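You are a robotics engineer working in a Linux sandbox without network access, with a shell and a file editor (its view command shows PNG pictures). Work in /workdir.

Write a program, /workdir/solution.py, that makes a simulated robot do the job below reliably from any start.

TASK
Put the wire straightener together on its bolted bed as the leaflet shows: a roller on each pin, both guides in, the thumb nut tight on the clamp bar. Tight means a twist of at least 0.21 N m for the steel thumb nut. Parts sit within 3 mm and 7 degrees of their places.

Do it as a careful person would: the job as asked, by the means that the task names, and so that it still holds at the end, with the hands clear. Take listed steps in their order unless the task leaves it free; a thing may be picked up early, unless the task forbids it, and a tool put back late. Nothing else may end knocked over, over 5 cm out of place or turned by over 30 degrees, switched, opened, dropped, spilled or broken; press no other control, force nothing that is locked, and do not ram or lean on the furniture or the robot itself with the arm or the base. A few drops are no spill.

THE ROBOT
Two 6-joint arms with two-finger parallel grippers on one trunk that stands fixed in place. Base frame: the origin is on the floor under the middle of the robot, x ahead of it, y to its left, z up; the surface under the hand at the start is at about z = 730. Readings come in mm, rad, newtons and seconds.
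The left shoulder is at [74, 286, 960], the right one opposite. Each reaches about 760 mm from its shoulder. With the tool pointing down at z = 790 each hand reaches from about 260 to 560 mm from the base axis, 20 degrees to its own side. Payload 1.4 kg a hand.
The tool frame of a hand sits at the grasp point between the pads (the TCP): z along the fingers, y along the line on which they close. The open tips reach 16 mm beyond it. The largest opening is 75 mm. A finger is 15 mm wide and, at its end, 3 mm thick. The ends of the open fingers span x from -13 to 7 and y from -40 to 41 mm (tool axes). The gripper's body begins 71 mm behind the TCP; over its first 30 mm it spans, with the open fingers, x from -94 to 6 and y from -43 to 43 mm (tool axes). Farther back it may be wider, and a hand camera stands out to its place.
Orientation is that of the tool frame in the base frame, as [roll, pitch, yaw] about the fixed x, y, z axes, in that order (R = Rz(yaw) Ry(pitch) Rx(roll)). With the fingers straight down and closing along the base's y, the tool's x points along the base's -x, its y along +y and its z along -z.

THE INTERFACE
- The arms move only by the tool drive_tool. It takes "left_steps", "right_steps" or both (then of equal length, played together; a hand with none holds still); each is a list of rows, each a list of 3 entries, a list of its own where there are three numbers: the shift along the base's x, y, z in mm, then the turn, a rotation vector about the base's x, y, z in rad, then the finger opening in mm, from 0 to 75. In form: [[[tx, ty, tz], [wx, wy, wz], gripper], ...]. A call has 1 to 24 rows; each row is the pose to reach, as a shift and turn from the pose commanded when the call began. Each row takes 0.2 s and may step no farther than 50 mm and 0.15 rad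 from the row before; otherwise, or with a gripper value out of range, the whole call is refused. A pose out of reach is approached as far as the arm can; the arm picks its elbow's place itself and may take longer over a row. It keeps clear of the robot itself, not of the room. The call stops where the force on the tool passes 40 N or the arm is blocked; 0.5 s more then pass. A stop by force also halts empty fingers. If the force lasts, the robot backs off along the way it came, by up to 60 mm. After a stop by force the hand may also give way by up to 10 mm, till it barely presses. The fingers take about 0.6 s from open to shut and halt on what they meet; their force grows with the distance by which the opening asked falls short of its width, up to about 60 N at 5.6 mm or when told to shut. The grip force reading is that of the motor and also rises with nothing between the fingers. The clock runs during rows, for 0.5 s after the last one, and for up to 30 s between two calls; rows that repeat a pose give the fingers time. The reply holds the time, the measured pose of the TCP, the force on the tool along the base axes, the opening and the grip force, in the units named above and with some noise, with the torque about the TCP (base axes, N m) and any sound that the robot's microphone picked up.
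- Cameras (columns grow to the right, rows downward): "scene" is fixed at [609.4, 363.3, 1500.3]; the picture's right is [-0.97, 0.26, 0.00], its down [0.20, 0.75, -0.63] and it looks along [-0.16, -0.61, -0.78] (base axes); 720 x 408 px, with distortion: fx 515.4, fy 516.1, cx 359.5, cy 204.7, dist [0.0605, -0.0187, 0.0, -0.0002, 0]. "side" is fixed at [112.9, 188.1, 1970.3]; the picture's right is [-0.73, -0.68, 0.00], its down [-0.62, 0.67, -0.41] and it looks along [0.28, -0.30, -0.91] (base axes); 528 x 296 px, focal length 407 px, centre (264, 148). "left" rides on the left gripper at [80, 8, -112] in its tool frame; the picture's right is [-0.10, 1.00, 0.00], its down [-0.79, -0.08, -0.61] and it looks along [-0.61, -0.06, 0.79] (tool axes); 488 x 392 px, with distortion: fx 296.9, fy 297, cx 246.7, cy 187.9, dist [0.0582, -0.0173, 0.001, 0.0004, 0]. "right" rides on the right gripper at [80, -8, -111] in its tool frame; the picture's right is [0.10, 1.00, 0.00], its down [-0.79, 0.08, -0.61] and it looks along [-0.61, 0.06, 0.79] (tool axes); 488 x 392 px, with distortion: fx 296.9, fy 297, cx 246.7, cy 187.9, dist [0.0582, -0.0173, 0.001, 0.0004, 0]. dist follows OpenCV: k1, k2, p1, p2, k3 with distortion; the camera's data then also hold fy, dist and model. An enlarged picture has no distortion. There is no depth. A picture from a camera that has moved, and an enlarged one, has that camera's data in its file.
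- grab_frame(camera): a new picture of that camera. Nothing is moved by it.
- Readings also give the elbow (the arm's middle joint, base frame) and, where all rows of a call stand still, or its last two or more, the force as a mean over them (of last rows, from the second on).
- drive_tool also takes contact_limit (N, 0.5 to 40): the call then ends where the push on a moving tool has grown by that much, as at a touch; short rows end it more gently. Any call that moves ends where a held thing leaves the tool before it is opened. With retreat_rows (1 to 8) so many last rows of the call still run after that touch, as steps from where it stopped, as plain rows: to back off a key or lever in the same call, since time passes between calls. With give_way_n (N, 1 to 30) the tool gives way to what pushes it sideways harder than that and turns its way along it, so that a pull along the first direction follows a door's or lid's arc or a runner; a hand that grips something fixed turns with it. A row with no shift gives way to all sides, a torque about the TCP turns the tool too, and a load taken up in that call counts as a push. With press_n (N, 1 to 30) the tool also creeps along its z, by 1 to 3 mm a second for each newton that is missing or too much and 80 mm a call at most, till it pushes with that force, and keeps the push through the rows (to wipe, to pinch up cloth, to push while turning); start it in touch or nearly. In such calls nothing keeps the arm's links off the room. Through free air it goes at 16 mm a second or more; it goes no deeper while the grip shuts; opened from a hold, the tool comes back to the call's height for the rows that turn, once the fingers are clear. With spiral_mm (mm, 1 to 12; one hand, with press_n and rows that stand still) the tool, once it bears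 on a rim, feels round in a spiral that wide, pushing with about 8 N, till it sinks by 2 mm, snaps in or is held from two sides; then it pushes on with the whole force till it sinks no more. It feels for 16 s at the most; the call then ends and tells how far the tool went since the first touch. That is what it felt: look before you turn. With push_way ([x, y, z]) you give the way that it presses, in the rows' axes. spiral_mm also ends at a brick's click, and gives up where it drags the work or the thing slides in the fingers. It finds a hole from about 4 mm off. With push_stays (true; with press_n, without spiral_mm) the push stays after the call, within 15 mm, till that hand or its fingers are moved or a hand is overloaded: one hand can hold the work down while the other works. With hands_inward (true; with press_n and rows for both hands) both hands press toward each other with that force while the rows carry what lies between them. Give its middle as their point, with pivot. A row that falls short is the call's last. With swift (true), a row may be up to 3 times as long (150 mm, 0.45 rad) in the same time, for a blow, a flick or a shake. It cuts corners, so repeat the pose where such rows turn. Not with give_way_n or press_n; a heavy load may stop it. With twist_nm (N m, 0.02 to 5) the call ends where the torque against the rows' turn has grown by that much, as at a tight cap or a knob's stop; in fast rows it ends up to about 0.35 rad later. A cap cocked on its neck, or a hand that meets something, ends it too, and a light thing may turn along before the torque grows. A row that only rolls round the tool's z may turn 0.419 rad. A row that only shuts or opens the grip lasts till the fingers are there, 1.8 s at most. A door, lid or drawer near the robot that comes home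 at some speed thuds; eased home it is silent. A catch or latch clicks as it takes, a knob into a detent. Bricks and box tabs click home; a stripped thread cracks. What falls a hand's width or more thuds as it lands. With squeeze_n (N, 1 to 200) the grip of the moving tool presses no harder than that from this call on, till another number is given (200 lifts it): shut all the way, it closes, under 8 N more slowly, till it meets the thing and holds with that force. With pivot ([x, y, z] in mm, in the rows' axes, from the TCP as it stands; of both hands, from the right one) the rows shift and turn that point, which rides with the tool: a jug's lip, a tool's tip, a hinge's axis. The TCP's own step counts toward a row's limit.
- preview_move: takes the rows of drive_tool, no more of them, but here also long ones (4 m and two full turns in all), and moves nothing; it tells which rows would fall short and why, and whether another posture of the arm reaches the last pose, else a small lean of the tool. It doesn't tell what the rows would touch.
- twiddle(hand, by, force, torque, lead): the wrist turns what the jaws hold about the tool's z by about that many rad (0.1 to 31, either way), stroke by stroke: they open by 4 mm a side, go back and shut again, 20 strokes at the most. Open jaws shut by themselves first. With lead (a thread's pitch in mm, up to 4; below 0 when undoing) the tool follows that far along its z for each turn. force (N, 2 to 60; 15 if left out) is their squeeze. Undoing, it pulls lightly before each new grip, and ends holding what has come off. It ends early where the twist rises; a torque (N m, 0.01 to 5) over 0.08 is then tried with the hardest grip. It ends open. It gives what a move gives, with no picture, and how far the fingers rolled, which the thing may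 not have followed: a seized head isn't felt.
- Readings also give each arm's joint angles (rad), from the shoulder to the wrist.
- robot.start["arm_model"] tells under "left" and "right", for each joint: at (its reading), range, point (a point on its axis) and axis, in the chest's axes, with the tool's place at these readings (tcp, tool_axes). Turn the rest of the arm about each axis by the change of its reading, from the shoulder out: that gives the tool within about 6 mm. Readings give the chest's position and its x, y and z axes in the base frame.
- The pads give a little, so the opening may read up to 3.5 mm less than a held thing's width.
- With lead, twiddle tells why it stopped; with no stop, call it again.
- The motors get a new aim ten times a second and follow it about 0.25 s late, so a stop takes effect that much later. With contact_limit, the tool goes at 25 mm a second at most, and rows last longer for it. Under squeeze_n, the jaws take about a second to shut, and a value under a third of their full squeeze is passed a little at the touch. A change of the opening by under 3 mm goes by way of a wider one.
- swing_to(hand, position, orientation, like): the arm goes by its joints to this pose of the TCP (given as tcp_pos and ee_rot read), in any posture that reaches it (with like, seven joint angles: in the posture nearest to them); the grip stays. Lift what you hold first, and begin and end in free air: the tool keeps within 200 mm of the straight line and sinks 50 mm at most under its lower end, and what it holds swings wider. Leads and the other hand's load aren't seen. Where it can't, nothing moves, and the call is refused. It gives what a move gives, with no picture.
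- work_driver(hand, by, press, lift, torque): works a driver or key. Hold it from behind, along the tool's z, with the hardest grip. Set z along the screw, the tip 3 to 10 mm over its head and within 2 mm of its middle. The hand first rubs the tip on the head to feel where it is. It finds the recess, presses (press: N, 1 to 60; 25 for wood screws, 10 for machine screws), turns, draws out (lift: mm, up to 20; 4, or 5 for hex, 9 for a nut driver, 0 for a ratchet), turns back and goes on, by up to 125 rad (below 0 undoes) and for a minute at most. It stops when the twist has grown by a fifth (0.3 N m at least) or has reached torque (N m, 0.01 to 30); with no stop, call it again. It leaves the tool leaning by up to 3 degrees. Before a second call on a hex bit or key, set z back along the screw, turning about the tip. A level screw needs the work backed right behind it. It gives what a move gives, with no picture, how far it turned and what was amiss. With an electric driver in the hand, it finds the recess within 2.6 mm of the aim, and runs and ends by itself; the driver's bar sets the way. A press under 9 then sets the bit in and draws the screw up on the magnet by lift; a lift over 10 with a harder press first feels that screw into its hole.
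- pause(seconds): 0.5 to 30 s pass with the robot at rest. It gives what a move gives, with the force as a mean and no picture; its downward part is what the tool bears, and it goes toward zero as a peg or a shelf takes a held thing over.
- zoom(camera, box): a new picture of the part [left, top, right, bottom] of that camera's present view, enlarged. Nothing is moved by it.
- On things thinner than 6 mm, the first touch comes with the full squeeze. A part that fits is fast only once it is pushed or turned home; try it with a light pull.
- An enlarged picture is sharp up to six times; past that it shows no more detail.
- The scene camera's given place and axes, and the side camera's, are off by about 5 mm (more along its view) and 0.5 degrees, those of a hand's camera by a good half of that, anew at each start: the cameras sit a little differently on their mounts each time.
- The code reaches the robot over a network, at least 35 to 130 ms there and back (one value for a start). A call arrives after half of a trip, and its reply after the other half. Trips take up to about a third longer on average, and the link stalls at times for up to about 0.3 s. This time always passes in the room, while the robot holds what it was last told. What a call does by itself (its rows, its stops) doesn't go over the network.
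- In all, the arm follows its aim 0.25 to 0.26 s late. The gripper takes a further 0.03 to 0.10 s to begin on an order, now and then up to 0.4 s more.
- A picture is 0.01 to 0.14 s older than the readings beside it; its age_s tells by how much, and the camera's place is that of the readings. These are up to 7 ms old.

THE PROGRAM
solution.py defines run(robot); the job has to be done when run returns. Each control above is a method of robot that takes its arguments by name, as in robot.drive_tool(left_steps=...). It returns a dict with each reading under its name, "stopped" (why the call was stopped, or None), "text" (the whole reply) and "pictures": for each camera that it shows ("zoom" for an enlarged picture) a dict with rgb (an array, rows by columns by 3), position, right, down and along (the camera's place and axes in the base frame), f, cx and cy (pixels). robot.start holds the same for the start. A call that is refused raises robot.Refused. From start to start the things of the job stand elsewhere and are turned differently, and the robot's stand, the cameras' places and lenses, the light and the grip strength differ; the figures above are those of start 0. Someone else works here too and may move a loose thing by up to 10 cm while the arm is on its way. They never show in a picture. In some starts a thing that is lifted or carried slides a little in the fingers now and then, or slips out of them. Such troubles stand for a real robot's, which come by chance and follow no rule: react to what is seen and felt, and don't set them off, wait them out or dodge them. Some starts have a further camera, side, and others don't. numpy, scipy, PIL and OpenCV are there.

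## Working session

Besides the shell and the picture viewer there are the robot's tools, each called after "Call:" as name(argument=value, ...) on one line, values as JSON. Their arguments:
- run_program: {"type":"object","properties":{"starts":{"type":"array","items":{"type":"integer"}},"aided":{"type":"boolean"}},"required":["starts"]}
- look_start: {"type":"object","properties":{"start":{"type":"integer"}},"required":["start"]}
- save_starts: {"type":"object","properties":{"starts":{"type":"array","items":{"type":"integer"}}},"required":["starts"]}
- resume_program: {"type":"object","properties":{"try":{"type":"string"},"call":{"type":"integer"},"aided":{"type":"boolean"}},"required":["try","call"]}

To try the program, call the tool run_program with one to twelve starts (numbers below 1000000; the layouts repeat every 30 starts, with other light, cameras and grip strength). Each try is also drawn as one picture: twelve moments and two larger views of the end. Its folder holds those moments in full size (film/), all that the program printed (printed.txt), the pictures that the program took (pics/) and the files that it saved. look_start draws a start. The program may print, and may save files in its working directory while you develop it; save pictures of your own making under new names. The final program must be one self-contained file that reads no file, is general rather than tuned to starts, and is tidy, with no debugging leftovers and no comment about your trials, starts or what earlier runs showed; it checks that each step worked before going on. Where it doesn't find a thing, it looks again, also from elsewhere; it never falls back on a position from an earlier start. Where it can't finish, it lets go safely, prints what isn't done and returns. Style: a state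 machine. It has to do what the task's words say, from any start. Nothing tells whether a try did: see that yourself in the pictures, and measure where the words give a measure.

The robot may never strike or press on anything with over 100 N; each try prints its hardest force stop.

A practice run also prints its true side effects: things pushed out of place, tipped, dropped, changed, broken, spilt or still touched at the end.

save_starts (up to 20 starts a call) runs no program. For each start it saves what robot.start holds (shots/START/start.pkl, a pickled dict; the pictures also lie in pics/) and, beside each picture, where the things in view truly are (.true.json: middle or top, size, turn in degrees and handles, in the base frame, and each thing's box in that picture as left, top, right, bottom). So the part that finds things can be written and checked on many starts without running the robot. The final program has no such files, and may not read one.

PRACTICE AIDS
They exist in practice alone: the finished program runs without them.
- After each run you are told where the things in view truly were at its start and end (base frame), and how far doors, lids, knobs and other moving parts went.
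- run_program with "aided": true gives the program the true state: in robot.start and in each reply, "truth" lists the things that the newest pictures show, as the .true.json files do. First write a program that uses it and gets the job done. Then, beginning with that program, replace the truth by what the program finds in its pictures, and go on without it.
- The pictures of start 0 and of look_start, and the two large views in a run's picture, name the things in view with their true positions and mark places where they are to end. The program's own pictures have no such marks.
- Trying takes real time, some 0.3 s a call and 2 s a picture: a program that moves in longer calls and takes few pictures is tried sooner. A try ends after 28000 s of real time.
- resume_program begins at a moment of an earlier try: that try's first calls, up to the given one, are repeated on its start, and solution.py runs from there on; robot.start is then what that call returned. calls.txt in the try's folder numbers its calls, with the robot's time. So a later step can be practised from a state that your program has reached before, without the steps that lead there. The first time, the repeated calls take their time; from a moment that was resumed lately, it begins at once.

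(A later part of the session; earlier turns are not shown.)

```bash
cd /workdir; cat src/p3*.py src/p4*.py
```

```text
# ---------------------------------------------------------------------------- pictures

class View:
    """A picture with its camera's pose, and the solids that may stand in its way."""

    def __init__(self, picture):
        self.rgb = picture["rgb"]
        self.size = np.array(self.rgb.shape[1::-1])
        self.focal = np.array([picture["f"], picture.get("fy", picture["f"])])
        self.centre = np.array([picture["cx"], picture["cy"]])
        self.lens = picture.get("dist", (0, 0))[:2]
        axes = np.transpose([picture[name] for name in ("right", "down", "along")])
        self.read_pose = pose_of(Rotation.from_matrix(axes).as_matrix(), picture["position"])
        self.pose = self.read_pose
        self.screens = []
        self.table = np.ones(3)
        self.fresh = 1.0                # how much each pixel may show a thing that has moved
        self.soft = softened(self.rgb)

    def excerpt(self, point, radius, scale):
        """The part of the picture round a point, at no more than so many pixels to the mm."""
        part = copy.copy(self)
        factor = min(1, scale / self.scale(point))
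        half = int(radius * self.scale(point) * factor) + 4
        corner = self.project(point) * factor - half
        smooth = cv2.GaussianBlur(self.rgb, (0, 0), max(0.1, 0.45 / factor - 0.3))
        part.rgb = cv2.warpAffine(smooth, np.c_[np.eye(2) * factor, -corner], (2 * half, 2 * half),
                                  borderMode=cv2.BORDER_REPLICATE)
        part.size, part.soft = np.array([2 * half, 2 * half]), softened(part.rgb)
        part.focal, part.centre = self.focal * factor, self.centre * factor - corner
        return part

    def seen_from(self, frame):
        """The same view, with its places given in another frame."""
        other = copy.copy(self)
        other.pose = inv(frame) @ self.pose
        other.screens = [solid.moved(inv(frame)) for solid in self.screens]
        return other

    def behind(self, solids):
        """The same view, with more solids standing in its way."""
        other = copy.copy(self)
        other.screens = self.screens + solids
        return other

    @property
    def eye(self):
        return self.pose[:3, 3]

    def bulge(self, flat):
        square = np.minimum((flat ** 2).sum(-1, keepdims=True), 2)
        return 1 + square * (self.lens[0] + square * self.lens[1])

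    def project(self, points):
        local = apply(inv(self.pose), points)
        flat = local[..., :2] / np.maximum(local[..., 2:], 1)
        return self.centre + self.focal * flat * self.bulge(flat)

    def ground(self, pixels, height=0):
        """Where the rays of these pixels come down to a height."""
        bent = (np.asarray(pixels) - self.centre) / self.focal
        flat = bent / self.bulge(bent / self.bulge(bent))
        rays = flat @ self.pose[:3, :2].T + self.pose[:3, 2]
        return self.eye + rays * (height - self.eye[2]) / np.minimum(rays[..., 2:], -1e-3)

    def inside(self, pixels, rim=3):
        return ((pixels > rim) & (pixels < self.size - 1 - rim)).all(-1)

    def scale(self, point):
        """Pixels to the millimetre at a point."""
        return self.focal[0] / max(10, (point - self.eye) @ self.pose[:3, 2])

    def box_round(self, points, most=6):
        """The box for an enlarged picture that shows all of these points."""
        pixels = self.project(points)
        low, high = pixels.min(0), pixels.max(0)
        half = self.size / 2 * np.clip(((high - low) / self.size).max(), 1 / most, 1)
        middle = np.clip((low + high) / 2, half, self.size - half)
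        return [int(round(value)) for value in (*(middle - half), *(middle + half))]

    def silhouette(self, corners):
        """A mask of the pixels that a body with these corners covers."""
        hull = cv2.convexHull(self.project(corners).astype("i4"))
        return cv2.fillConvexPoly(np.zeros(self.rgb.shape[:2], "f4"), hull, 1)

    def change_since(self, earlier):
        """How much, from 0 to 1, each pixel differs from an earlier picture of the same view."""
        return ramp(norm(self.soft - earlier.soft, axis=2), 0.02, 0.12)

    def outline(self, shape, pose, most=500):
        """A shape's visible edge points, their pixels and normals, and the share that shows."""
        rows = shape.edges(apply(inv(pose), self.eye))
        rows = rows[::max(1, len(rows) // most)]
        points = apply(pose, rows[:, :3])
        pixels = self.project(points)
        ways = self.project(points + 0.1 * rows[:, 3:] @ pose[:3, :3].T) - pixels
        normals = np.c_[-ways[:, 1], ways[:, 0]] / (norm(ways, axis=1, keepdims=True) + 1e-9)
        seen = self.inside(pixels)
        seen[seen] = ~hidden(self.eye, points[seen], self.screens)
        return points[seen], pixels[seen], normals[seen], seen.mean()

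    def edges_near(self, pixels, normals, reach):
        """Offsets along each normal at which the picture changes most, and how clearly."""
        offsets = np.arange(-reach - 1, reach + 1.01, 0.5)
        across = pixels[:, None] + offsets[:, None] * normals[:, None]
        along = np.c_[-normals[:, 1], normals[:, 0]][:, None]
        lines = [sample(self.soft, across + step * along, cv2.INTER_CUBIC) for step in (-1.5, 0, 1.5)]
        profile = sum(lines) / 3
        change = norm(profile[:, 2:] - profile[:, :-2], axis=2) / np.sqrt(3)
        askew = norm(lines[2] - lines[0], axis=2)[:, 2:-2] / np.sqrt(3) / 3
        before, here, after = change[:, :-2], change[:, 1:-1], change[:, 2:]
        fine = np.clip((before - after) / np.minimum(before - 2 * here + after, -1e-9), -1, 1)
        peak = np.where((here >= before) & (here > after), here, 0) ** 2
        clarity = peak / (peak + 0.012 ** 2) / (1 + (askew / (0.35 * here + 1e-6)) ** 4)
        return offsets[2:-2] + fine / 4, clarity

    def edge_maps(self, blur):
        """For eight directions, how much more the picture changes that way than the others."""
        dx, dy = (cv2.Sobel(self.soft, -1, *order) for order in ((1, 0), (0, 1)))
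        maps = np.array([np.minimum(norm(dx * np.cos(a) + dy * np.sin(a), axis=2), 0.35)
                         for a in np.arange(8) * np.pi / 8], "f4")
        return np.array([cv2.GaussianBlur(m, (0, 0), blur) for m in maps - maps.mean(0)])


def softened(rgb):
    return cv2.GaussianBlur(np.sqrt(rgb.astype("f4") / 255), (0, 0), 0.8)


def sample(image, pixels, how=cv2.INTER_LINEAR):
    pixels = np.asarray(pixels, "f4")
    return cv2.remap(image, pixels[..., 0], pixels[..., 1], how, borderMode=cv2.BORDER_REPLICATE)


@dataclass
class Fit:
    pose: np.ndarray
    support: float = 0.0        # the share of the visible edges that the picture bears out
    shown: float = 0.0          # the share of the edges that are in sight
    doubt: np.ndarray = field(default_factory=lambda: np.full(6, np.inf))
    evidence: float = 0.0       # how much distinct outline is borne out, less what is not


def fit(view, shape, guess, doubt, widths=(3, 2, 1.4, 1, 0.7), start=None, pivot=None):
    """Draws a shape's edges onto those of the picture. The pose is held to the guess as firmly
    as the doubt (about the pivot) asks, and the search narrows through the widths (pixels)."""
    pose = guess if start is None else start
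    anchor = guess[:3, 3] if pivot is None else pivot
    result = Fit(pose)
    for width in widths:
        points, pixels, normals, shown = view.outline(shape, pose)
        if len(points) < 12:
            return Fit(pose)
        offsets, clarity = view.edges_near(pixels, normals, np.ceil(3 * width))
        pivot = apply(pose @ inv(guess), anchor)
        local = apply(inv(view.pose), points)
        pull = np.c_[normals, -(normals * local[:, :2]).sum(1) / local[:, 2]]
        pull = (pull * view.focal[0] / local[:, 2:]) @ view.pose[:3, :3].T
        slopes = np.c_[pull, np.cross(points - pivot, pull)]
        strayed, step = twist_of(pose @ inv(guess), anchor), np.zeros(6)
        for _ in range(4):
            misses = (slopes @ step)[:, None] - offsets
            shares = clarity * np.exp(-0.5 * (misses / width) ** 2)
            total = shares.sum(1)
            trust = total / (total + 0.15)
            weights = trust * min(1, 80 / len(points)) / max(0.7, width / 2) ** 2
            miss = (shares * misses).sum(1) / (total + 1e-9)
            stiffness = slopes.T @ (slopes * weights[:, None]) + np.diag(doubt ** -2.0)
            step -= np.linalg.solve(stiffness,
                                    slopes.T @ (weights * miss) + (strayed + step) / doubt ** 2)
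        pose = motion(step, pivot) @ pose
        cells = np.unique(pixels // (2.5 * view.scale(pivot)) @ (1, 1e4), return_inverse=True)[1]
        evidence = ((trust - 0.35) / np.bincount(cells)[cells]).sum()
        result = Fit(pose, trust.mean(), shown, np.sqrt(np.diag(inv(stiffness))), evidence)
    return result


def likeliest(fits):
    """The first fit, which is the expected one, unless another explains clearly more."""
    best = max(fits, key=lambda found: found.evidence)
    return best if best.evidence > 1.25 * fits[0].evidence + 1 else fits[0]


def slide_scores(view, maps, shape, pose, reach):
    """How well a shape's edges match when the picture of it slides by up to reach pixels."""
    _, pixels, normals, _ = view.outline(shape, pose, 200)
    sectors = np.round(np.arctan2(normals[:, 1], normals[:, 0]) / np.pi * 8).astype(int) % 8
    scores = np.zeros((2 * reach + 1, 2 * reach + 1), "f4")
    for (u, v), sector in zip(pixels.round().astype(int), sectors):
        scores += maps[sector, v:v + 2 * reach + 1, u:u + 2 * reach + 1]
    return scores / max(20, len(pixels))


def best_slides(view, maps, shape, poses, reach, count):
    """The best few distinct matches, as (score, pose, slide in pixels), among sliding poses."""
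    maps = np.pad(maps, ((0, 0), (reach, reach), (reach, reach)))
    found = []
    for pose in poses:
        scores = slide_scores(view, maps, shape, pose, reach)
        rows, columns = np.nonzero(scores == maximum_filter(scores, 9))
        for i in np.argsort(-scores[rows, columns])[:count]:
            found.append((scores[rows[i], columns[i]], pose, np.array([columns[i], rows[i]]) - reach))
    kept = []
    for score, pose, slide in sorted(found, key=lambda match: -match[0]):
        if len(kept) < count and not any(
                norm(slide - near) < 4 and norm(between(pose, like)[3:]) < 14 * DEG
                for _, like, near in kept):
            kept.append((score, pose, slide))
    return kept


def find_camera(view, doubt, wide=False):
    """Corrects the view's pose by the edges of the bed, if they bear it out; gives the fit."""
    starts = [np.eye(4)]
    if wide:
        sight = -view.eye
        poses = [motion(np.r_[sight * farther, sight / norm(sight) * roll * DEG])
                 for roll in range(-6, 7, 2) for farther in (-0.04, 0, 0.04)]
        for _, pose, slide in best_slides(view, view.edge_maps(2), BED, poses, 55, 2):
            starts.append(shift(view.pose[:3, :2] @ slide / view.scale(np.zeros(3))) @ pose)
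    blur = max(3.0, view.scale(np.zeros(3)) * min(doubt[0], 1.2))
    widths = [*np.geomspace(blur, 2, 3), 1.4, 1, 0.7]
    best = max((fit(view, BED, np.eye(4), doubt, widths, start, view.eye) for start in starts),
               key=lambda found: found.support)
    if best.support > 0.5:
        view.pose = inv(best.pose) @ view.pose
    return best


# ---------------------------------------------------------------------------- finding things

WORK_AREA = ((-330, 250), (-470, 400))


def grid(xs, ys, step, height=0):
    """Points of a level grid, with x along the first index."""
    x, y = np.meshgrid(np.arange(*xs, step), np.arange(*ys, step), indexing="ij")
    return np.stack([x, y, np.full(x.shape, height)], -1).astype(float)


def likeness(colour, rgb, table):
    """How much, from 0 to 1, pixels look like a colour, taking the table for a middle grey."""
    red, green, blue = np.moveaxis(np.log((rgb + 6.0) / (table + 6.0)), -1, 0)
    light, warmth = (red + green + blue) / 3, red - blue
    tint = np.hypot(red - green, green - blue)
    if colour == "table":
        return ramp(tint, 0.16, 0.08) * ramp(light, -0.85, -0.65)
    if colour == "green":
        return ramp(green - (red + blue) / 2, 0.08, 0.16) * ramp(green - red, 0.05, 0.15)
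    if colour == "black":
        return ramp(light, -0.2, -0.7) * ramp(tint, 0.5, 0.3)
    if colour == "grey":
        return ramp(tint, 0.45, 0.25) * ramp(light, -1.1, -0.7)
    if colour == "red":
        return ramp(red - green, 0.25, 0.45) * ramp(red - 2 * green + blue, 0.05, 0.3)
    if colour == "yellow":
        glare = 1 + ramp(rgb[..., 0], 240, 255)
        return ramp(warmth * glare, 0.12, 0.3) * ramp((green - blue) * glare, 0.08, 0.2)
    return ramp(tint, 0.12, 0.25)


def find_bed(view):
    """The bed's pose in the frame that the view's pose is given in, by its colour and edges."""
    step = 4
    points = grid((100, 900), (-600, 600), step, TABLE_HEIGHT + 14)
    pixels = view.project(points)
    colours, seen = sample(view.rgb, pixels), view.inside(pixels)
    near = seen & (norm(points[..., :2] - (450, 0), axis=-1) < 300)
    green = (likeness("green", colours, np.median(colours[near], 0)) * seen).astype("f4")
    cells, best = grid((-160, 161), (-160, 161), step), (-np.inf,)
    for yaw in np.arange(0, 180, 4) * DEG:
        beyond = (abs(apply(about(Z, -yaw), cells)[..., :2]) - (65, 115)).max(-1)
        match = cv2.filter2D(green, -1, (beyond < 0) - 1.5 * ((beyond > 8) & (beyond < 22)))
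        if match.max() > best[0]:
            best = match.max(), points[np.unravel_index(match.argmax(), match.shape)], yaw
    _, centre, yaw = best
    poses = [shift(centre[:2], TABLE_HEIGHT) @ about(Z, yaw + (half + nudge) * DEG)
             for half in (0, 180) for nudge in (-4, -2, 0, 2, 4)]
    fits = [fit(view, BED, slid(view, pose, slide), spread(10, 6, 0.5, 3), (2, 1.4, 1, 0.7))
            for _, pose, slide in best_slides(view, view.edge_maps(1), BED, poses, 12, 4)]
    return max(fits, key=lambda found: found.support)


def slid(view, pose, slide, rise=0.01):
    """The pose, shifted so that its picture slides by so many pixels. The shift is mostly level;
    rise tells how likely a shift up or down is against a level one."""
    centre = pose[:3, 3]
    step = view.ground(view.project(centre) + slide, centre[2]) - centre
    ray = centre + step - view.eye
    weighted = ray / (1, 1, rise ** 2)
    return shift(step - ray * (step @ weighted) / (ray @ weighted)) @ pose


def tile_boxes(view, points):
    """Overlapping boxes for enlarged pictures that together show these points in detail."""
    pixels = view.project(points)
    pixels = pixels[view.inside(pixels)]
    size = view.size / np.clip(1.3 / view.scale(np.zeros(3)), 2, 4)
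    low, high = pixels.min(0), np.maximum(pixels.max(0) - size, pixels.min(0))
    overlap = 60 * view.scale(np.zeros(3))
    counts = np.ceil((high - low) / (size - overlap)).astype(int) + 1
    corners = itertools.product(*[np.linspace(*ends) for ends in zip(low, high, counts)])
    corners = [np.minimum(corner, view.size - size) for corner in corners]
    return [[int(value) for value in (*corner, *(corner + size))] for corner in corners
            if (abs(pixels - corner - size / 2) < size / 2 - overlap / 3).all(1).any()]


def table_colour(view, things=()):
    """The colour of the bare table in a picture."""
    pixels = grid((4, view.size[0] - 4), (4, view.size[1] - 4), 12)[..., :2].reshape(-1, 2)
    points = view.ground(pixels)
    bare = (abs(points[:, :2] - (-70, -40)) < (235, 350)).all(1)
    solids = [BED.solids[0], *view.screens, *[s for thing in things for s in thing.solids()]]
    bare[bare] = ~hidden(view.eye, points[bare] + 0.5 * Z, solids)
    colours = sample(cv2.blur(view.rgb, (3, 3)), pixels[None, bare | (bare.sum() < 20)])[0]
    colours = colours.astype(float)
    hues = np.log(colours[:, [0, 2]] + 6) - np.log(colours[:, 1:2] + 6)
    plain = norm(hues, axis=1) < 0.35
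    common = np.median(hues[plain | ~plain.any()], 0)
    apart = norm(hues - common, axis=1)
    return np.median(colours[apart <= np.quantile(apart, 0.4)], 0)


def colours_of(view, kind, pose):
    """Colours that a picture has inside a thing's outline, and just outside it."""
    corners = apply(pose, kind.corners)
    hull = cv2.convexHull(view.project(corners).astype("f4"))[:, 0]
    rim = np.vstack([hull + share * (np.roll(hull, 1, 0) - hull) for share in (0, 0.33, 0.67)])
    middle = view.project(pose[:3, 3])
    outward = (rim - middle) / norm(rim - middle, axis=1, keepdims=True)
    within = np.vstack([middle + part * (rim - middle) for part in (0.4, 0.6, 0.8)])
    beyond = rim + outward * (2 + 4 * view.scale(pose[:3, 3]))
    for pixels, height in ((within, pose[2, 3]), (beyond, corners[:, 2].min() + 2)):
        seen = view.inside(pixels) & ~hidden(view.eye, view.ground(pixels, height), view.screens)
        yield sample(view.rgb, pixels[None])[0, seen] if seen.any() else view.table[None]


def colour_match(view, kind, pose):
    """How well a thing's colour fills its outline, less how much it spills beyond it."""
    inside, outside = colours_of(view, kind, pose)
    glare = 0.7 * ramp(inside.min(1), 235, 250)
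    within = np.maximum(likeness(kind.colour, inside, view.table), glare).mean()
    beyond = likeness(kind.colour, outside, view.table).mean()
    if kind.colour == "grey":
        return within
    return min(1, within * (2 if kind.colour == "black" else 1)) - 0.6 * beyond


def rated(view, kind, found):
    """A fit as a thing, scored by its edges and its colour."""
    score = found.support * ramp(colour_match(view, kind, found.pose), -0.2, 0.7)
    return Thing(kind, found.pose, score * ramp(found.shown, 0.2, 0.7), view.eye)


def locate(view, kind, poses, radius, doubt, tries=4):
    """The best match for a thing within a radius of any of these poses, which share a place."""
    centre, extent = poses[0][:3, 3], norm(kind.size) / 2
    coarse = view.excerpt(centre, extent + radius, min(1.5, 32 / extent))
    reach = int(radius * coarse.scale(centre)) + 2
    blur = max(2, 1.5 * view.scale(centre) / coarse.scale(centre))
    widths = (*np.geomspace(blur, 1.4, 3), 1, 0.7)
    matches = best_slides(coarse, coarse.edge_maps(1.2), kind.shape, poses, reach, tries)
    starts = [slid(coarse, pose, slide, doubt[2] / radius) for _, pose, slide in matches]
    starts += list(poses) if len(poses) == 1 else []
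    fits = [fit(view, kind.shape, shift(Z * (centre[2] - start[2, 3])) @ start, doubt, widths, start)
            for start in starts]
    return max((rated(view, kind, found) for found in fits), key=lambda thing: thing.score)


def roller_or_nut(view, thing):
    """Tells the two discs apart, by their bores and by how dark their sides are."""
    roller, nut = (fit(view, kind.shape, thing.pose, spread(5, 1, 0.2, 5)) for kind in (ROLLER, NUT))
    within, _ = colours_of(view, ROLLER, roller.pose)
    light = np.quantile(np.log((within + 6.0) / (view.table + 6.0)).mean(1), 0.15)
    if (roller.support - nut.support + 0.06) / 0.04 - (light + 1.05) / 0.3 > 0:
        return rated(view, ROLLER, roller)
    return rated(view, NUT, nut)


def any_yaw(kind, rest, place):
    """The poses of a thing that rests on a place in one way, however it is turned there."""
    turns = kind.turns if abs(rest[2, 2]) > 0.999 else 1
    return shift(place) @ about(Z, np.arange(0, 360 / turns, 6) * DEG if turns else [0]) @ rest


def upright(pose):
    return pose[2, 2] > 0.9


def on_bed(points):
    return (abs(points[..., :2]) < (62, 112)).all(-1)


def hole_lead(view, pose):
    """How much more a guide's near face shows its hole at this pose than end for end."""
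    face = np.sign(apply(inv(pose), view.eye)[0]) * GUIDE.size[0] / 2

    def colour(z):
        spots = np.c_[np.full(8, face), polygon(1, 8, 0, z)]
        return sample(view.soft, view.project(apply(pose, spots))[None])[0].mean(0)

    plain = np.median([colour(z) for z in (-12, 0, 12)], 0)
    return norm(colour(GUIDE_HOLE) - plain) - norm(colour(-GUIDE_HOLE) - plain)


def likely_places(view, kind, known, room):
    """Places, best first, where a picture has an unknown patch of this kind's size and colour."""
    step = 2
    points = grid(*WORK_AREA, step, kind.size[2] / 2)
    pixels = view.project(points)
    seen = view.inside(pixels)
    seen[seen] = room.shows_table(view, pixels[seen])
    image = (likeness(kind.colour, view.rgb, view.table) * view.fresh).astype("f4")
    if kind.colour == "grey":
        slope = np.hypot(*[cv2.Sobel(view.soft.mean(2), -1, *way) for way in ((1, 0), (0, 1))])
        image *= ramp(slope, 0.04, 0.2)
    for thing in known:
        if thing.kind.colour == kind.colour:
            image *= 1 - view.silhouette(thing.corners)
    patch = sample(image, pixels) * seen
    width = np.sqrt(kind.size[0] * kind.size[1]) / 2.5 / step
    patch = cv2.GaussianBlur(patch, (0, 0), width) - cv2.GaussianBlur(patch, (0, 0), 2.2 * width)
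    peaks = (patch == maximum_filter(patch, int(3 * width))) & (patch > 0.04) & seen
    return points[peaks][np.argsort(-patch[peaks])]


def toward(eye, point, height):
    """Where the ray from an eye through a point comes to a height."""
    return eye + (point - eye) * (height - eye[2]) / (point[2] - eye[2])


def footings(eye, point, half, solids, margin):
    """The spots on the table and on top of solids where a thing with this half height could
    rest and be seen toward a point, the highest first."""
    spots = {0: toward(eye, point, half) - half * Z}
    for solid in solids:
        top = solid.corners[:, 2].max()
        spot = toward(eye, point, top + half) - half * Z
        if top < 45 and solid.distance(spot - Z) < margin:
            spots[round(top / 2)] = spot
    return [spots[level] for level in sorted(spots, reverse=True)]


def sunk(thing, solids):
    """Whether the upper half of a thing would lie within one of the solids."""
    points = (thing.at + thing.corners) / 2
    points[:, 2] = np.maximum(points[:, 2], thing.at[2])
    return any(solid.distance(points).min() < -1.5 for solid in solids)


def detect(view, kind, known, room, fallen):
    """What seems to be of this kind in a picture, besides the known things. One that may have
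    fallen is looked for in every way to rest, and on other things too."""
    solids = BED.solids + [solid for thing in known for solid in thing.solids()]
    view = view.behind(solids)
    places = likely_places(view, kind, known, room)
    if fallen:
        guesses = [(rest, spot) for place in places[:kind.count + 3] for rest in kind.rests
                   for spot in footings(view.eye, place, rest[2, 3], solids, 3)]
    else:
        guesses = [(kind.rests[0], place * (1, 1, 0)) for place in places[~on_bed(places)][:kind.count + 3]]
    found = [locate(view, kind, any_yaw(kind, rest, spot), 8 + max(kind.size) / 4,
                    spread(5, 3, 8, 15) if spot[2] > 1 else spread(5, 0.7, 0.2, 15)) for rest, spot in guesses]
    if kind in (ROLLER, NUT) and not fallen:
        found = [roller_or_nut(view, thing) for thing in found]
    return [thing for thing in found if room.on_table(thing.at) and not (fallen and sunk(thing, solids))]


def in_both(views, kind, poses, doubt):
    """The match for a thing near these poses that two views bear out best."""
    found = []
    for first, second in (views, views[::-1]):
        one = locate(first, kind, poses, 16, doubt)
        two = locate(second, kind, [one.pose], 2 * doubt[2] + 3, doubt)
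        for _ in range(3 if doubt[2] > 1 else 0):
            one = locate(first, kind, [two.pose], 2 * doubt[2], doubt, 2)
            two = locate(second, kind, [one.pose], 2 * doubt[2], doubt, 2)
        agreement = ramp(norm(one.at - two.at), 9, 4.5)
        found.append(Thing(kind, two.pose, np.sqrt(one.score * two.score) * agreement))
    return max(found, key=lambda thing: thing.score)


def closer_look(views, kind, lead, solids):
    """How a thing of this kind may lie where a lead was seen, by two views from near by: level
    on the table or on something else, or failing that, leaning on something."""
    guesses = [(rest, spot) for rest in kind.rests
               for spot in footings(lead.seen_from, lead.at, rest[2, 3], solids, 12)]
    found = [in_both(views, kind, any_yaw(kind, *guess), spread(5, 0.5, 0.1, 15)) for guess in guesses]
    if max(thing.score for thing in found) < 0.55:
        for rest, spot in [guess for guess in guesses if guess[1][2] > 1]:
            middle = toward(lead.seen_from, lead.at, rest[2, 3] + 0.7 * spot[2])
            poses = np.vstack([any_yaw(kind, about(X, lean * DEG) @ pose_of(rest[:3, :3]), middle)
                               for lean in (15, 35)])
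            found.append(in_both(views, kind, poses, spread(5, 4, 10, 15)))
            found[-1].score -= 0.06
    return [thing for thing in found if not sunk(thing, solids)]


def overlap(one, other):
    """Whether two things would take up the same space. A pin may stand in the other's hole."""
    pairs = ((one, other), (other, one))
    if any(a.kind is PIN and upright(a.pose) and b.kind in (RACK, BLOCK, ROLLER) for a, b in pairs):
        return False
    return any((solid.distance(np.vstack([b.at, 0.3 * b.at + 0.7 * b.corners])) < 0).any()
               for a, b in pairs for solid in a.solids())


def sift(found, known, least=0.45, spare=0):
    """The best of the finds, as many as are missing of each kind and none within another."""
    kept = list(known)
    for thing in sorted(found, key=lambda thing: -thing.score):
        enough = sum(other.kind is thing.kind for other in kept) >= thing.kind.count + spare
        if thing.score > least and not enough and not any(overlap(thing, other) for other in kept):
            kept.append(thing)
    return kept[len(known):]


def table_edges(view):
    """The x of the table's near edge and the y of its right edge, where the wall stands."""
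    step = 3
    points = grid((-450, 120), (-600, 200), step)
    pixels = view.project(points)
    bare = (likeness("table", sample(view.rgb, pixels), view.table) - 0.45) * view.inside(pixels)
    xs, ys = points[:, 0, 0], points[0, :, 1]
    near = xs[np.cumsum(bare[::-1, ys > -330].mean(1))[::-1].argmax()]
    right = ys[np.cumsum(bare[xs > -230, ::-1].mean(0))[::-1].argmax()]
    return min(near, -150), min(right, -250)


def true_base(view, base):
    """The robot's base frame, shifted so that the front edge of its stand lies where it shows."""
    light = np.log(view.rgb.mean(2) + 6).astype("f4")
    points = grid((STAND_FRONT - 28, STAND_FRONT + 28), (-420, 300), 1, STAND_TOP)[:, ::5]
    pixels = view.project(apply(base, points))
    across = sample(light, pixels) * view.inside(pixels).all(0)
    steps = np.clip(across[:-4] - across[4:], -0.3, 0.3).mean(1)
    return base @ shift(points[steps.argmax() + 2, 0, 0] - STAND_FRONT, 0, 0) if steps.max() > 0.04 else base


def find_easel(view):
    """The pose of the easel, by the rim of the bright leaflet that leans on it."""
    light = cv2.GaussianBlur(np.log(view.rgb.min(2) + 6.0).astype("f4"), (0, 0), 1.2)
    places, found = grid((80, 300), (-220, 120), 7).reshape(-1, 1, 3), []
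    for yaw in np.arange(-24, 25, 2) * DEG:
        corners = view.project(places + apply(about(Z, yaw), LEAFLET))
        sides = np.roll(corners, -1, 1) - corners
        normals = sides[..., ::-1] * (1, -1) / norm(sides, axis=-1, keepdims=True)
        normals *= np.sign((normals * corners).sum((1, 2), keepdims=True)
                           - (normals * corners[:, :1]).sum((1, 2), keepdims=True))
        rim = np.hstack([corners + share * sides for share in np.arange(0.03, 1, 0.06)])
        outward = 3 * np.tile(normals, (1, rim.shape[1] // 4, 1))
        steps = sample(light, rim - outward) - sample(light, rim + outward)
        scores = (np.clip(steps, -0.2, 0.3) * view.inside(rim)).mean(1)
        found.append((scores.max(), yaw, scores.argmax()))
    _, yaw, best = max(found)
    return shift(places[best, 0]) @ about(Z, yaw)
```

```bash
cd /workdir; cat src/p5*.py
```

```text
# ---------------------------------------------------------------------------- the arms

FLIP = np.diag([-1.0, 1, -1, 1])        # the tool pointing down, its camera toward -x
REST = shift(200, 0, 35) @ FLIP         # where a hand waits, seen from its shoulder
SHOULDERS = {"left": (60, 300, 960), "right": (60, -300, 960)}
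UPPER_ARM, FOREARM, WRIST, FLANGE = 264, (245, 60), 74, (44, 166.3)
LINKS = [(shift(0, 0, 0), Z), (shift(20, 0, 0), Y),
         (shift(0, 0, UPPER_ARM) @ about(Y, -np.pi / 2), Y),
         (shift(FOREARM[0], 0, FOREARM[1]) @ about(Y, -np.pi / 2), Y),
         (shift(0, 0, -WRIST), X), (shift(0, 0, 0), -Z)]
JOINT_RANGES = np.array([(-2.5, 2.5), (-1.53, 2.05), (0.3, 3.0), (-1.51, 1.51), (-1.51, 1.51),
                         (-2.05, 2.05)])
LONGEST_SPAN = 514                      # from the shoulder to the wrist
YAW_PLAY = 0.13 * DEG                   # the first joint's backlash, which no reading shows
FRICTION = np.array([0.08, 0.2, 0.18, 0.5, 0.38, 0.4]) * DEG   # how far each joint trails its aim


class Setback(Exception):
    """A step did not work out."""


def joint_frames(joints):
    """The frames of the six joints and of the tool, seen from the shoulder."""
    frames = [np.eye(4)]
    for (link, axis), angle in zip(LINKS, np.moveaxis(joints, -1, 0)):
        frames.append(frames[-1] @ link @ about(axis, angle))
    return frames[1:] + [frames[-1] @ shift(-FLANGE[0], 0, -FLANGE[1]) @ FLIP]


def forward(joints):
    return joint_frames(joints)[-1]


def backward(tools):
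    """Joint angles for tool poses seen from the shoulder, and the span that each takes."""
    wrist = (tools @ (-FLANGE[0], 0, -FLANGE[1], 1))[..., :3]
    yaw = np.arctan2(wrist[..., 1], wrist[..., 0])
    way = (about(Z, -yaw) @ tools)[..., :3, 2]
    pitch, side = np.arctan2(way[..., 0], -way[..., 2]), np.arcsin(np.clip(way[..., 1], -1, 1))
    rest = about(X, -side) @ about(Y, pitch) @ about(Z, -yaw) @ tools @ FLIP
    out = np.hypot(wrist[..., 0], wrist[..., 1]) - 20 - WRIST * np.sin(pitch)
    up = wrist[..., 2] + WRIST * np.cos(pitch)
    span, forearm = np.hypot(out, up), np.hypot(*FOREARM)
    bend = np.arccos(np.clip((span ** 2 - UPPER_ARM ** 2 - forearm ** 2) / (2 * UPPER_ARM * forearm),
                             -1, 1))
    rise = np.arctan2(up, out) + np.arctan2(forearm * np.sin(bend), UPPER_ARM + forearm * np.cos(bend))
    elbow = bend + np.arctan2(FOREARM[1], FOREARM[0])
    roll = -np.arctan2(rest[..., 1, 0], rest[..., 0, 0])
    return np.stack([yaw, np.pi / 2 - rise, elbow, np.pi / 2 + rise - elbow - pitch, side, roll],
                    -1), span


def eased(count):
    """Shares of a way for so many rows, starting and ending softly."""
    return (1 - np.cos(np.arange(1, count + 1) / count * np.pi)) / 2


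def rows_needed(twist, pace, turn=0.13):
    return max(1, int(np.ceil(1.57 * max(norm(twist[:3]) / pace, norm(twist[3:]) / turn))))


class Arm:
    """One arm: where its hand truly is, and how to get it to a pose in spite of soft joints."""

    def __init__(self, robot, side):
        self.robot, self.side = robot, side
        self.shoulder = shift(SHOULDERS[side])
        self.errors = np.zeros(18)      # joint zeros, the shoulder's place, the hand's place
        self.local = np.eye(4)          # what the last picture of the bed left unexplained
        self.sightings = []
        self.command = self.reading_in(robot.start)
        self.joints = backward(self.command)[0]
        self.slack = 0.0                # where the first joint stands in its backlash
        self.sag = np.zeros(6)          # how far each joint comes to rest short of its aim
        self.sag_doubt = 9.0            # the variance of that, over that of a single stop
        self.command_known = True
        self.opening = 75.0
        self.load = np.empty((0, 3))    # the corners of what it holds, in the tool frame
        self.rests = []                 # the poses in which it can wait, the outermost last
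        self.parked = None              # the one in which it waits
        self.other = None
        self.shunned = []               # poses in which the present step has gone wrong
        self.reply = robot.start
        self.lens = View(robot.start["pictures"][side])
        self.read_mount = inv(shift(SHOULDERS[side]) @ self.command) @ self.lens.read_pose
        self.mount = self.read_mount

    # ---- where the hand is

    def reading_in(self, reply):
        rotation = Rotation.from_euler("xyz", reply[self.side + "_ee_rot"]).as_matrix()
        return pose_of(rotation, np.subtract(reply[self.side + "_tcp_pos"], SHOULDERS[self.side]))

    def note(self, reading):
        joints = backward(reading)[0]
        self.slack = np.clip(self.slack + joints[0] - self.joints[0], -YAW_PLAY, YAW_PLAY)
        self.joints = joints

    @property
    def links(self):
        return self.joints - np.eye(6)[0] * self.slack

    @property
    def gap(self):
        """The measured opening of the fingers."""
        return self.reply[self.side + "_opening"]

    def model(self, links, errors):
        return (self.shoulder @ motion(errors[6:12]) @ forward(links + errors[:6])
                @ motion(errors[12:]))

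    def tool_at(self, links):
        return self.local @ self.model(links, self.errors)

    @property
    def tool(self):
        return self.tool_at(self.links)

    def links_for(self, tools):
        origin = self.local @ self.shoulder @ motion(self.errors[6:12])
        joints, span = backward(inv(origin) @ tools @ inv(motion(self.errors[12:])))
        return joints - self.errors[:6], span

    def within_reach(self, tool, span=LONGEST_SPAN):
        """The pose, drawn in toward the shoulder as far as it is out of reach."""
        for _ in range(3):
            inward = (self.shoulder[:3, 3] - tool[:3, 3]) * (1, 1, 0)
            tool = shift(inward / norm(inward) * max(0, self.links_for(tool)[1] - span)) @ tool
        return tool

    def learn_place(self, tool, trust):
        """Takes in that the hand is truly at this pose, and fits the arm's errors anew."""
        near = [s for s in self.sightings if norm(s[0] - self.links) < 6 * DEG]
        self.sightings = [s for s in self.sightings if not any(s is n for n in near[1:])]
        self.sightings.append((self.links, tool, trust))
        links, tools, trusts = (np.array(column) for column in zip(*self.sightings))
        doubt = np.r_[np.full(6, 3.5 * DEG), spread(14, 2, 0.1, 0.6), spread(1, 1, 0.4, 0.4)]

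        def misses(errors):
            now = self.model(links, errors)
            turns = Rotation.from_matrix(now[:, :3, :3] @ tools[:, :3, :3].transpose(0, 2, 1))
            off = np.c_[now[:, :3, 3] - tools[:, :3, 3], turns.as_rotvec()] / spread(1, 1, 0.3, 0.3)
            return np.r_[(off * trusts[:, None]).ravel(), errors / doubt]

        self.errors = least_squares(misses, self.errors, x_scale=doubt, loss="soft_l1",
                                    f_scale=2, max_nfev=8).x
        self.local = tool @ inv(self.model(self.links, self.errors))

    # ---- its camera

    def picture(self, points=None, most=3):
        """A picture from the hand's camera; an enlarged one if points to be shown are given."""
        if points is None:
            view = View(self.robot.grab_frame(camera=self.side)["pictures"][self.side])
        else:
            self.lens.pose = self.tool @ self.mount
            box = self.lens.box_round(points, most)
            view = View(self.robot.zoom(camera=self.side, box=box)["pictures"]["zoom"])
        self.note(inv(shift(SHOULDERS[self.side])) @ view.read_pose @ inv(self.read_mount))
        view.pose = self.tool @ self.mount
        return view

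    def find_fingers(self, view):
        """Measures how the camera sits on the hand, by the outline of the open fingers."""
        view = view.seen_from(view.pose @ inv(self.read_mount))
        outline = finger_outline(self.gap)
        _, _, slide = best_slides(view, view.edge_maps(1.5), outline, [np.eye(4)], 22, 1)[0]
        start = shift(view.pose[:3, :2] @ slide / view.scale(np.zeros(3)))
        found = fit(view, outline, np.eye(4), spread(4, 4, 0.3, 0.3), (3, 2, 2, 1.4, 1), start)
        if found.support > 0.6:
            self.mount = inv(found.pose) @ self.read_mount
        return found.support > 0.6

    # ---- moving

    def send(self, aims, **options):
        """Drives through poses as the motors read them."""
        rows = []
        for aim in aims:
            last = rows[-1] if rows else self.command
            step = between(last, aim)
            count = int(max(norm(step[:3]) / 48, norm(step[3:]) / 0.145)) + 1
            rows += [motion(step * (i + 1) / count, last[:3, 3]) @ last for i in range(count)]
        for first in range(0, len(rows), 24):
            twists = [between(self.command, row) for row in rows[first:first + 24]]
            steps = [[twist[:3].tolist(), twist[3:].tolist(), self.opening] for twist in twists]
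            self.reply = self.robot.drive_tool(**{self.side + "_steps": steps}, **options)
            self.note(self.reading_in(self.reply))
            if self.reply["stopped"] or "out of reach" in self.reply["text"]:
                self.command, self.command_known = forward(self.joints + self.sag), False
                if self.reply["stopped"] or norm(twists) > 1e-6:
                    raise Setback(self.reply["stopped"] or f"the {self.side} arm falls short")
                return
            self.command = rows[first:first + 24][-1]

    def follow(self, tools, rest=2, free=True):
        """Takes the hand through poses, one to a row. Each joint is aimed as far ahead as its
        friction holds it back; in free air its sag is learnt from where it stops."""
        links = np.vstack([self.links, self.links_for(np.array(tools))[0]])
        rows = np.arange(1, len(links))
        heading = links[np.minimum(rows + 1, rows[-1])] - links[np.maximum(rows - 6, 0)]
        heading = np.clip(heading / (0.08 * DEG), -1, 1)
        aims = links[1:] + self.sag + heading * FRICTION
        aims[:, 0] += heading[:, 0] * YAW_PLAY + (1 - abs(heading[:, 0])) * self.slack
        margin = 0 if self.command_known else 3 * DEG
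        aims = np.clip(aims, *(JOINT_RANGES + (margin, -margin)).T)
        self.send(forward(np.vstack([aims] + [aims[-1:]] * rest)))
        if free and not self.command_known:
            self.command, self.command_known = forward(aims[-1] + self.links - links[-1]), True
        elif free:
            self.sag_doubt += 0.2 + abs(links[-1] - links[0]).max() / (15 * DEG)
            gain = self.sag_doubt / (self.sag_doubt + 1)
            self.sag += gain * np.clip(links[-1] - self.links, -0.03, 0.03)
            self.sag_doubt *= 1 - gain

    def glide(self, goal, pace=12, rest=2, free=True):
        """Goes straight to a pose, by at most pace mm a row."""
        start = self.tool
        twist = between(start, goal)
        tools = [motion(twist * share, start[:3, 3]) @ start
                 for share in eased(rows_needed(twist, pace))]
        self.follow([self.within_reach(tool) for tool in tools], rest, free)

    def trace(self, poses, pace=2.5, turn=0.06):
        """Goes slowly from pose to pose, in touch with the work."""
        tools = []
        for start, end in zip(poses, poses[1:]):
            twist = between(start, end)
            count = int(max(norm(twist[:3]) / pace, norm(twist[3:]) / turn, 1)) + 1
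            tools += [motion(twist * (i + 1) / count, start[:3, 3]) @ start for i in range(count)]
        self.follow([self.within_reach(tool) for tool in tools], free=False)

    def clear(self, tool, room, extra=0):
        """The pose, moved up and away till the hand and its load are clear of everything."""
        points = apply(tool, np.vstack([hand_points(self.opening), self.load]))
        return self.within_reach(shift(room.way_out(points, extra)) @ tool, LONGEST_SPAN - 7)

    def travel(self, goal, room, extra=0):
        """Swings over everything on the table to the nearest clear pose to a goal."""
        self.local, self.parked = np.eye(4), None
        ends = np.array([self.clear(self.tool, room), self.clear(goal, room, extra)])
        way = np.linspace(*self.links_for(ends)[0], 14)[1:-1]
        bulge = 14 * min(1, norm(between(*ends)[:3]) / 150)
        way = [self.clear(self.tool_at(links), room, extra + bulge * min(i + 1, 12 - i, 3) / 3)
               for i, links in enumerate(way)]
        path = [self.tool, ends[0], *way, ends[1]]
        twists = [between(*pair) for pair in zip(path, path[1:])]
        rows = np.cumsum([0] + [max(norm(t[:3]) / 42, norm(t[3:]) / 0.135, 1e-6) for t in twists])
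        places = np.interp(eased(int(1.57 * rows[-1]) + 2) * rows[-1], rows, np.arange(len(path)))
        legs = np.minimum(places.astype(int), len(twists) - 1)
        self.follow([motion(twists[leg] * (place - leg), path[leg][:3, 3]) @ path[leg]
                     for leg, place in zip(legs, places)])

    def sparing_yaw(self, goal, point):
        """The goal, leant about a point so that the first joint need not turn by a hair."""
        change = self.links_for(goal)[0][0] - self.links[0]
        if abs(change) > 0.3 * DEG:
            return goal
        wrist = apply(goal, (-FLANGE[0], 0, -FLANGE[1]))
        outward = (wrist - self.shoulder[:3, 3]) * (1, 1, 0)
        return motion(np.r_[0, 0, 0, outward * change / (wrist - point)[2]], point) @ goal

    def settle(self, goal, point, tolerance, pace=12, tries=3):
        """Goes to a pose and corrects until a point that rides with the hand is in its place."""
        for _ in range(tries):
            aim = self.sparing_yaw(goal, point)
            self.glide(aim, pace)
            if norm(twist_of(self.tool @ inv(aim), point)[:3] * (1, 1, 0.6)) < tolerance:
                break

    def set_fingers(self, opening, **options):
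        self.opening = float(np.clip(opening, 0, 75))
        self.sag_doubt += 1
        self.send([self.command] * 2, **options)
```

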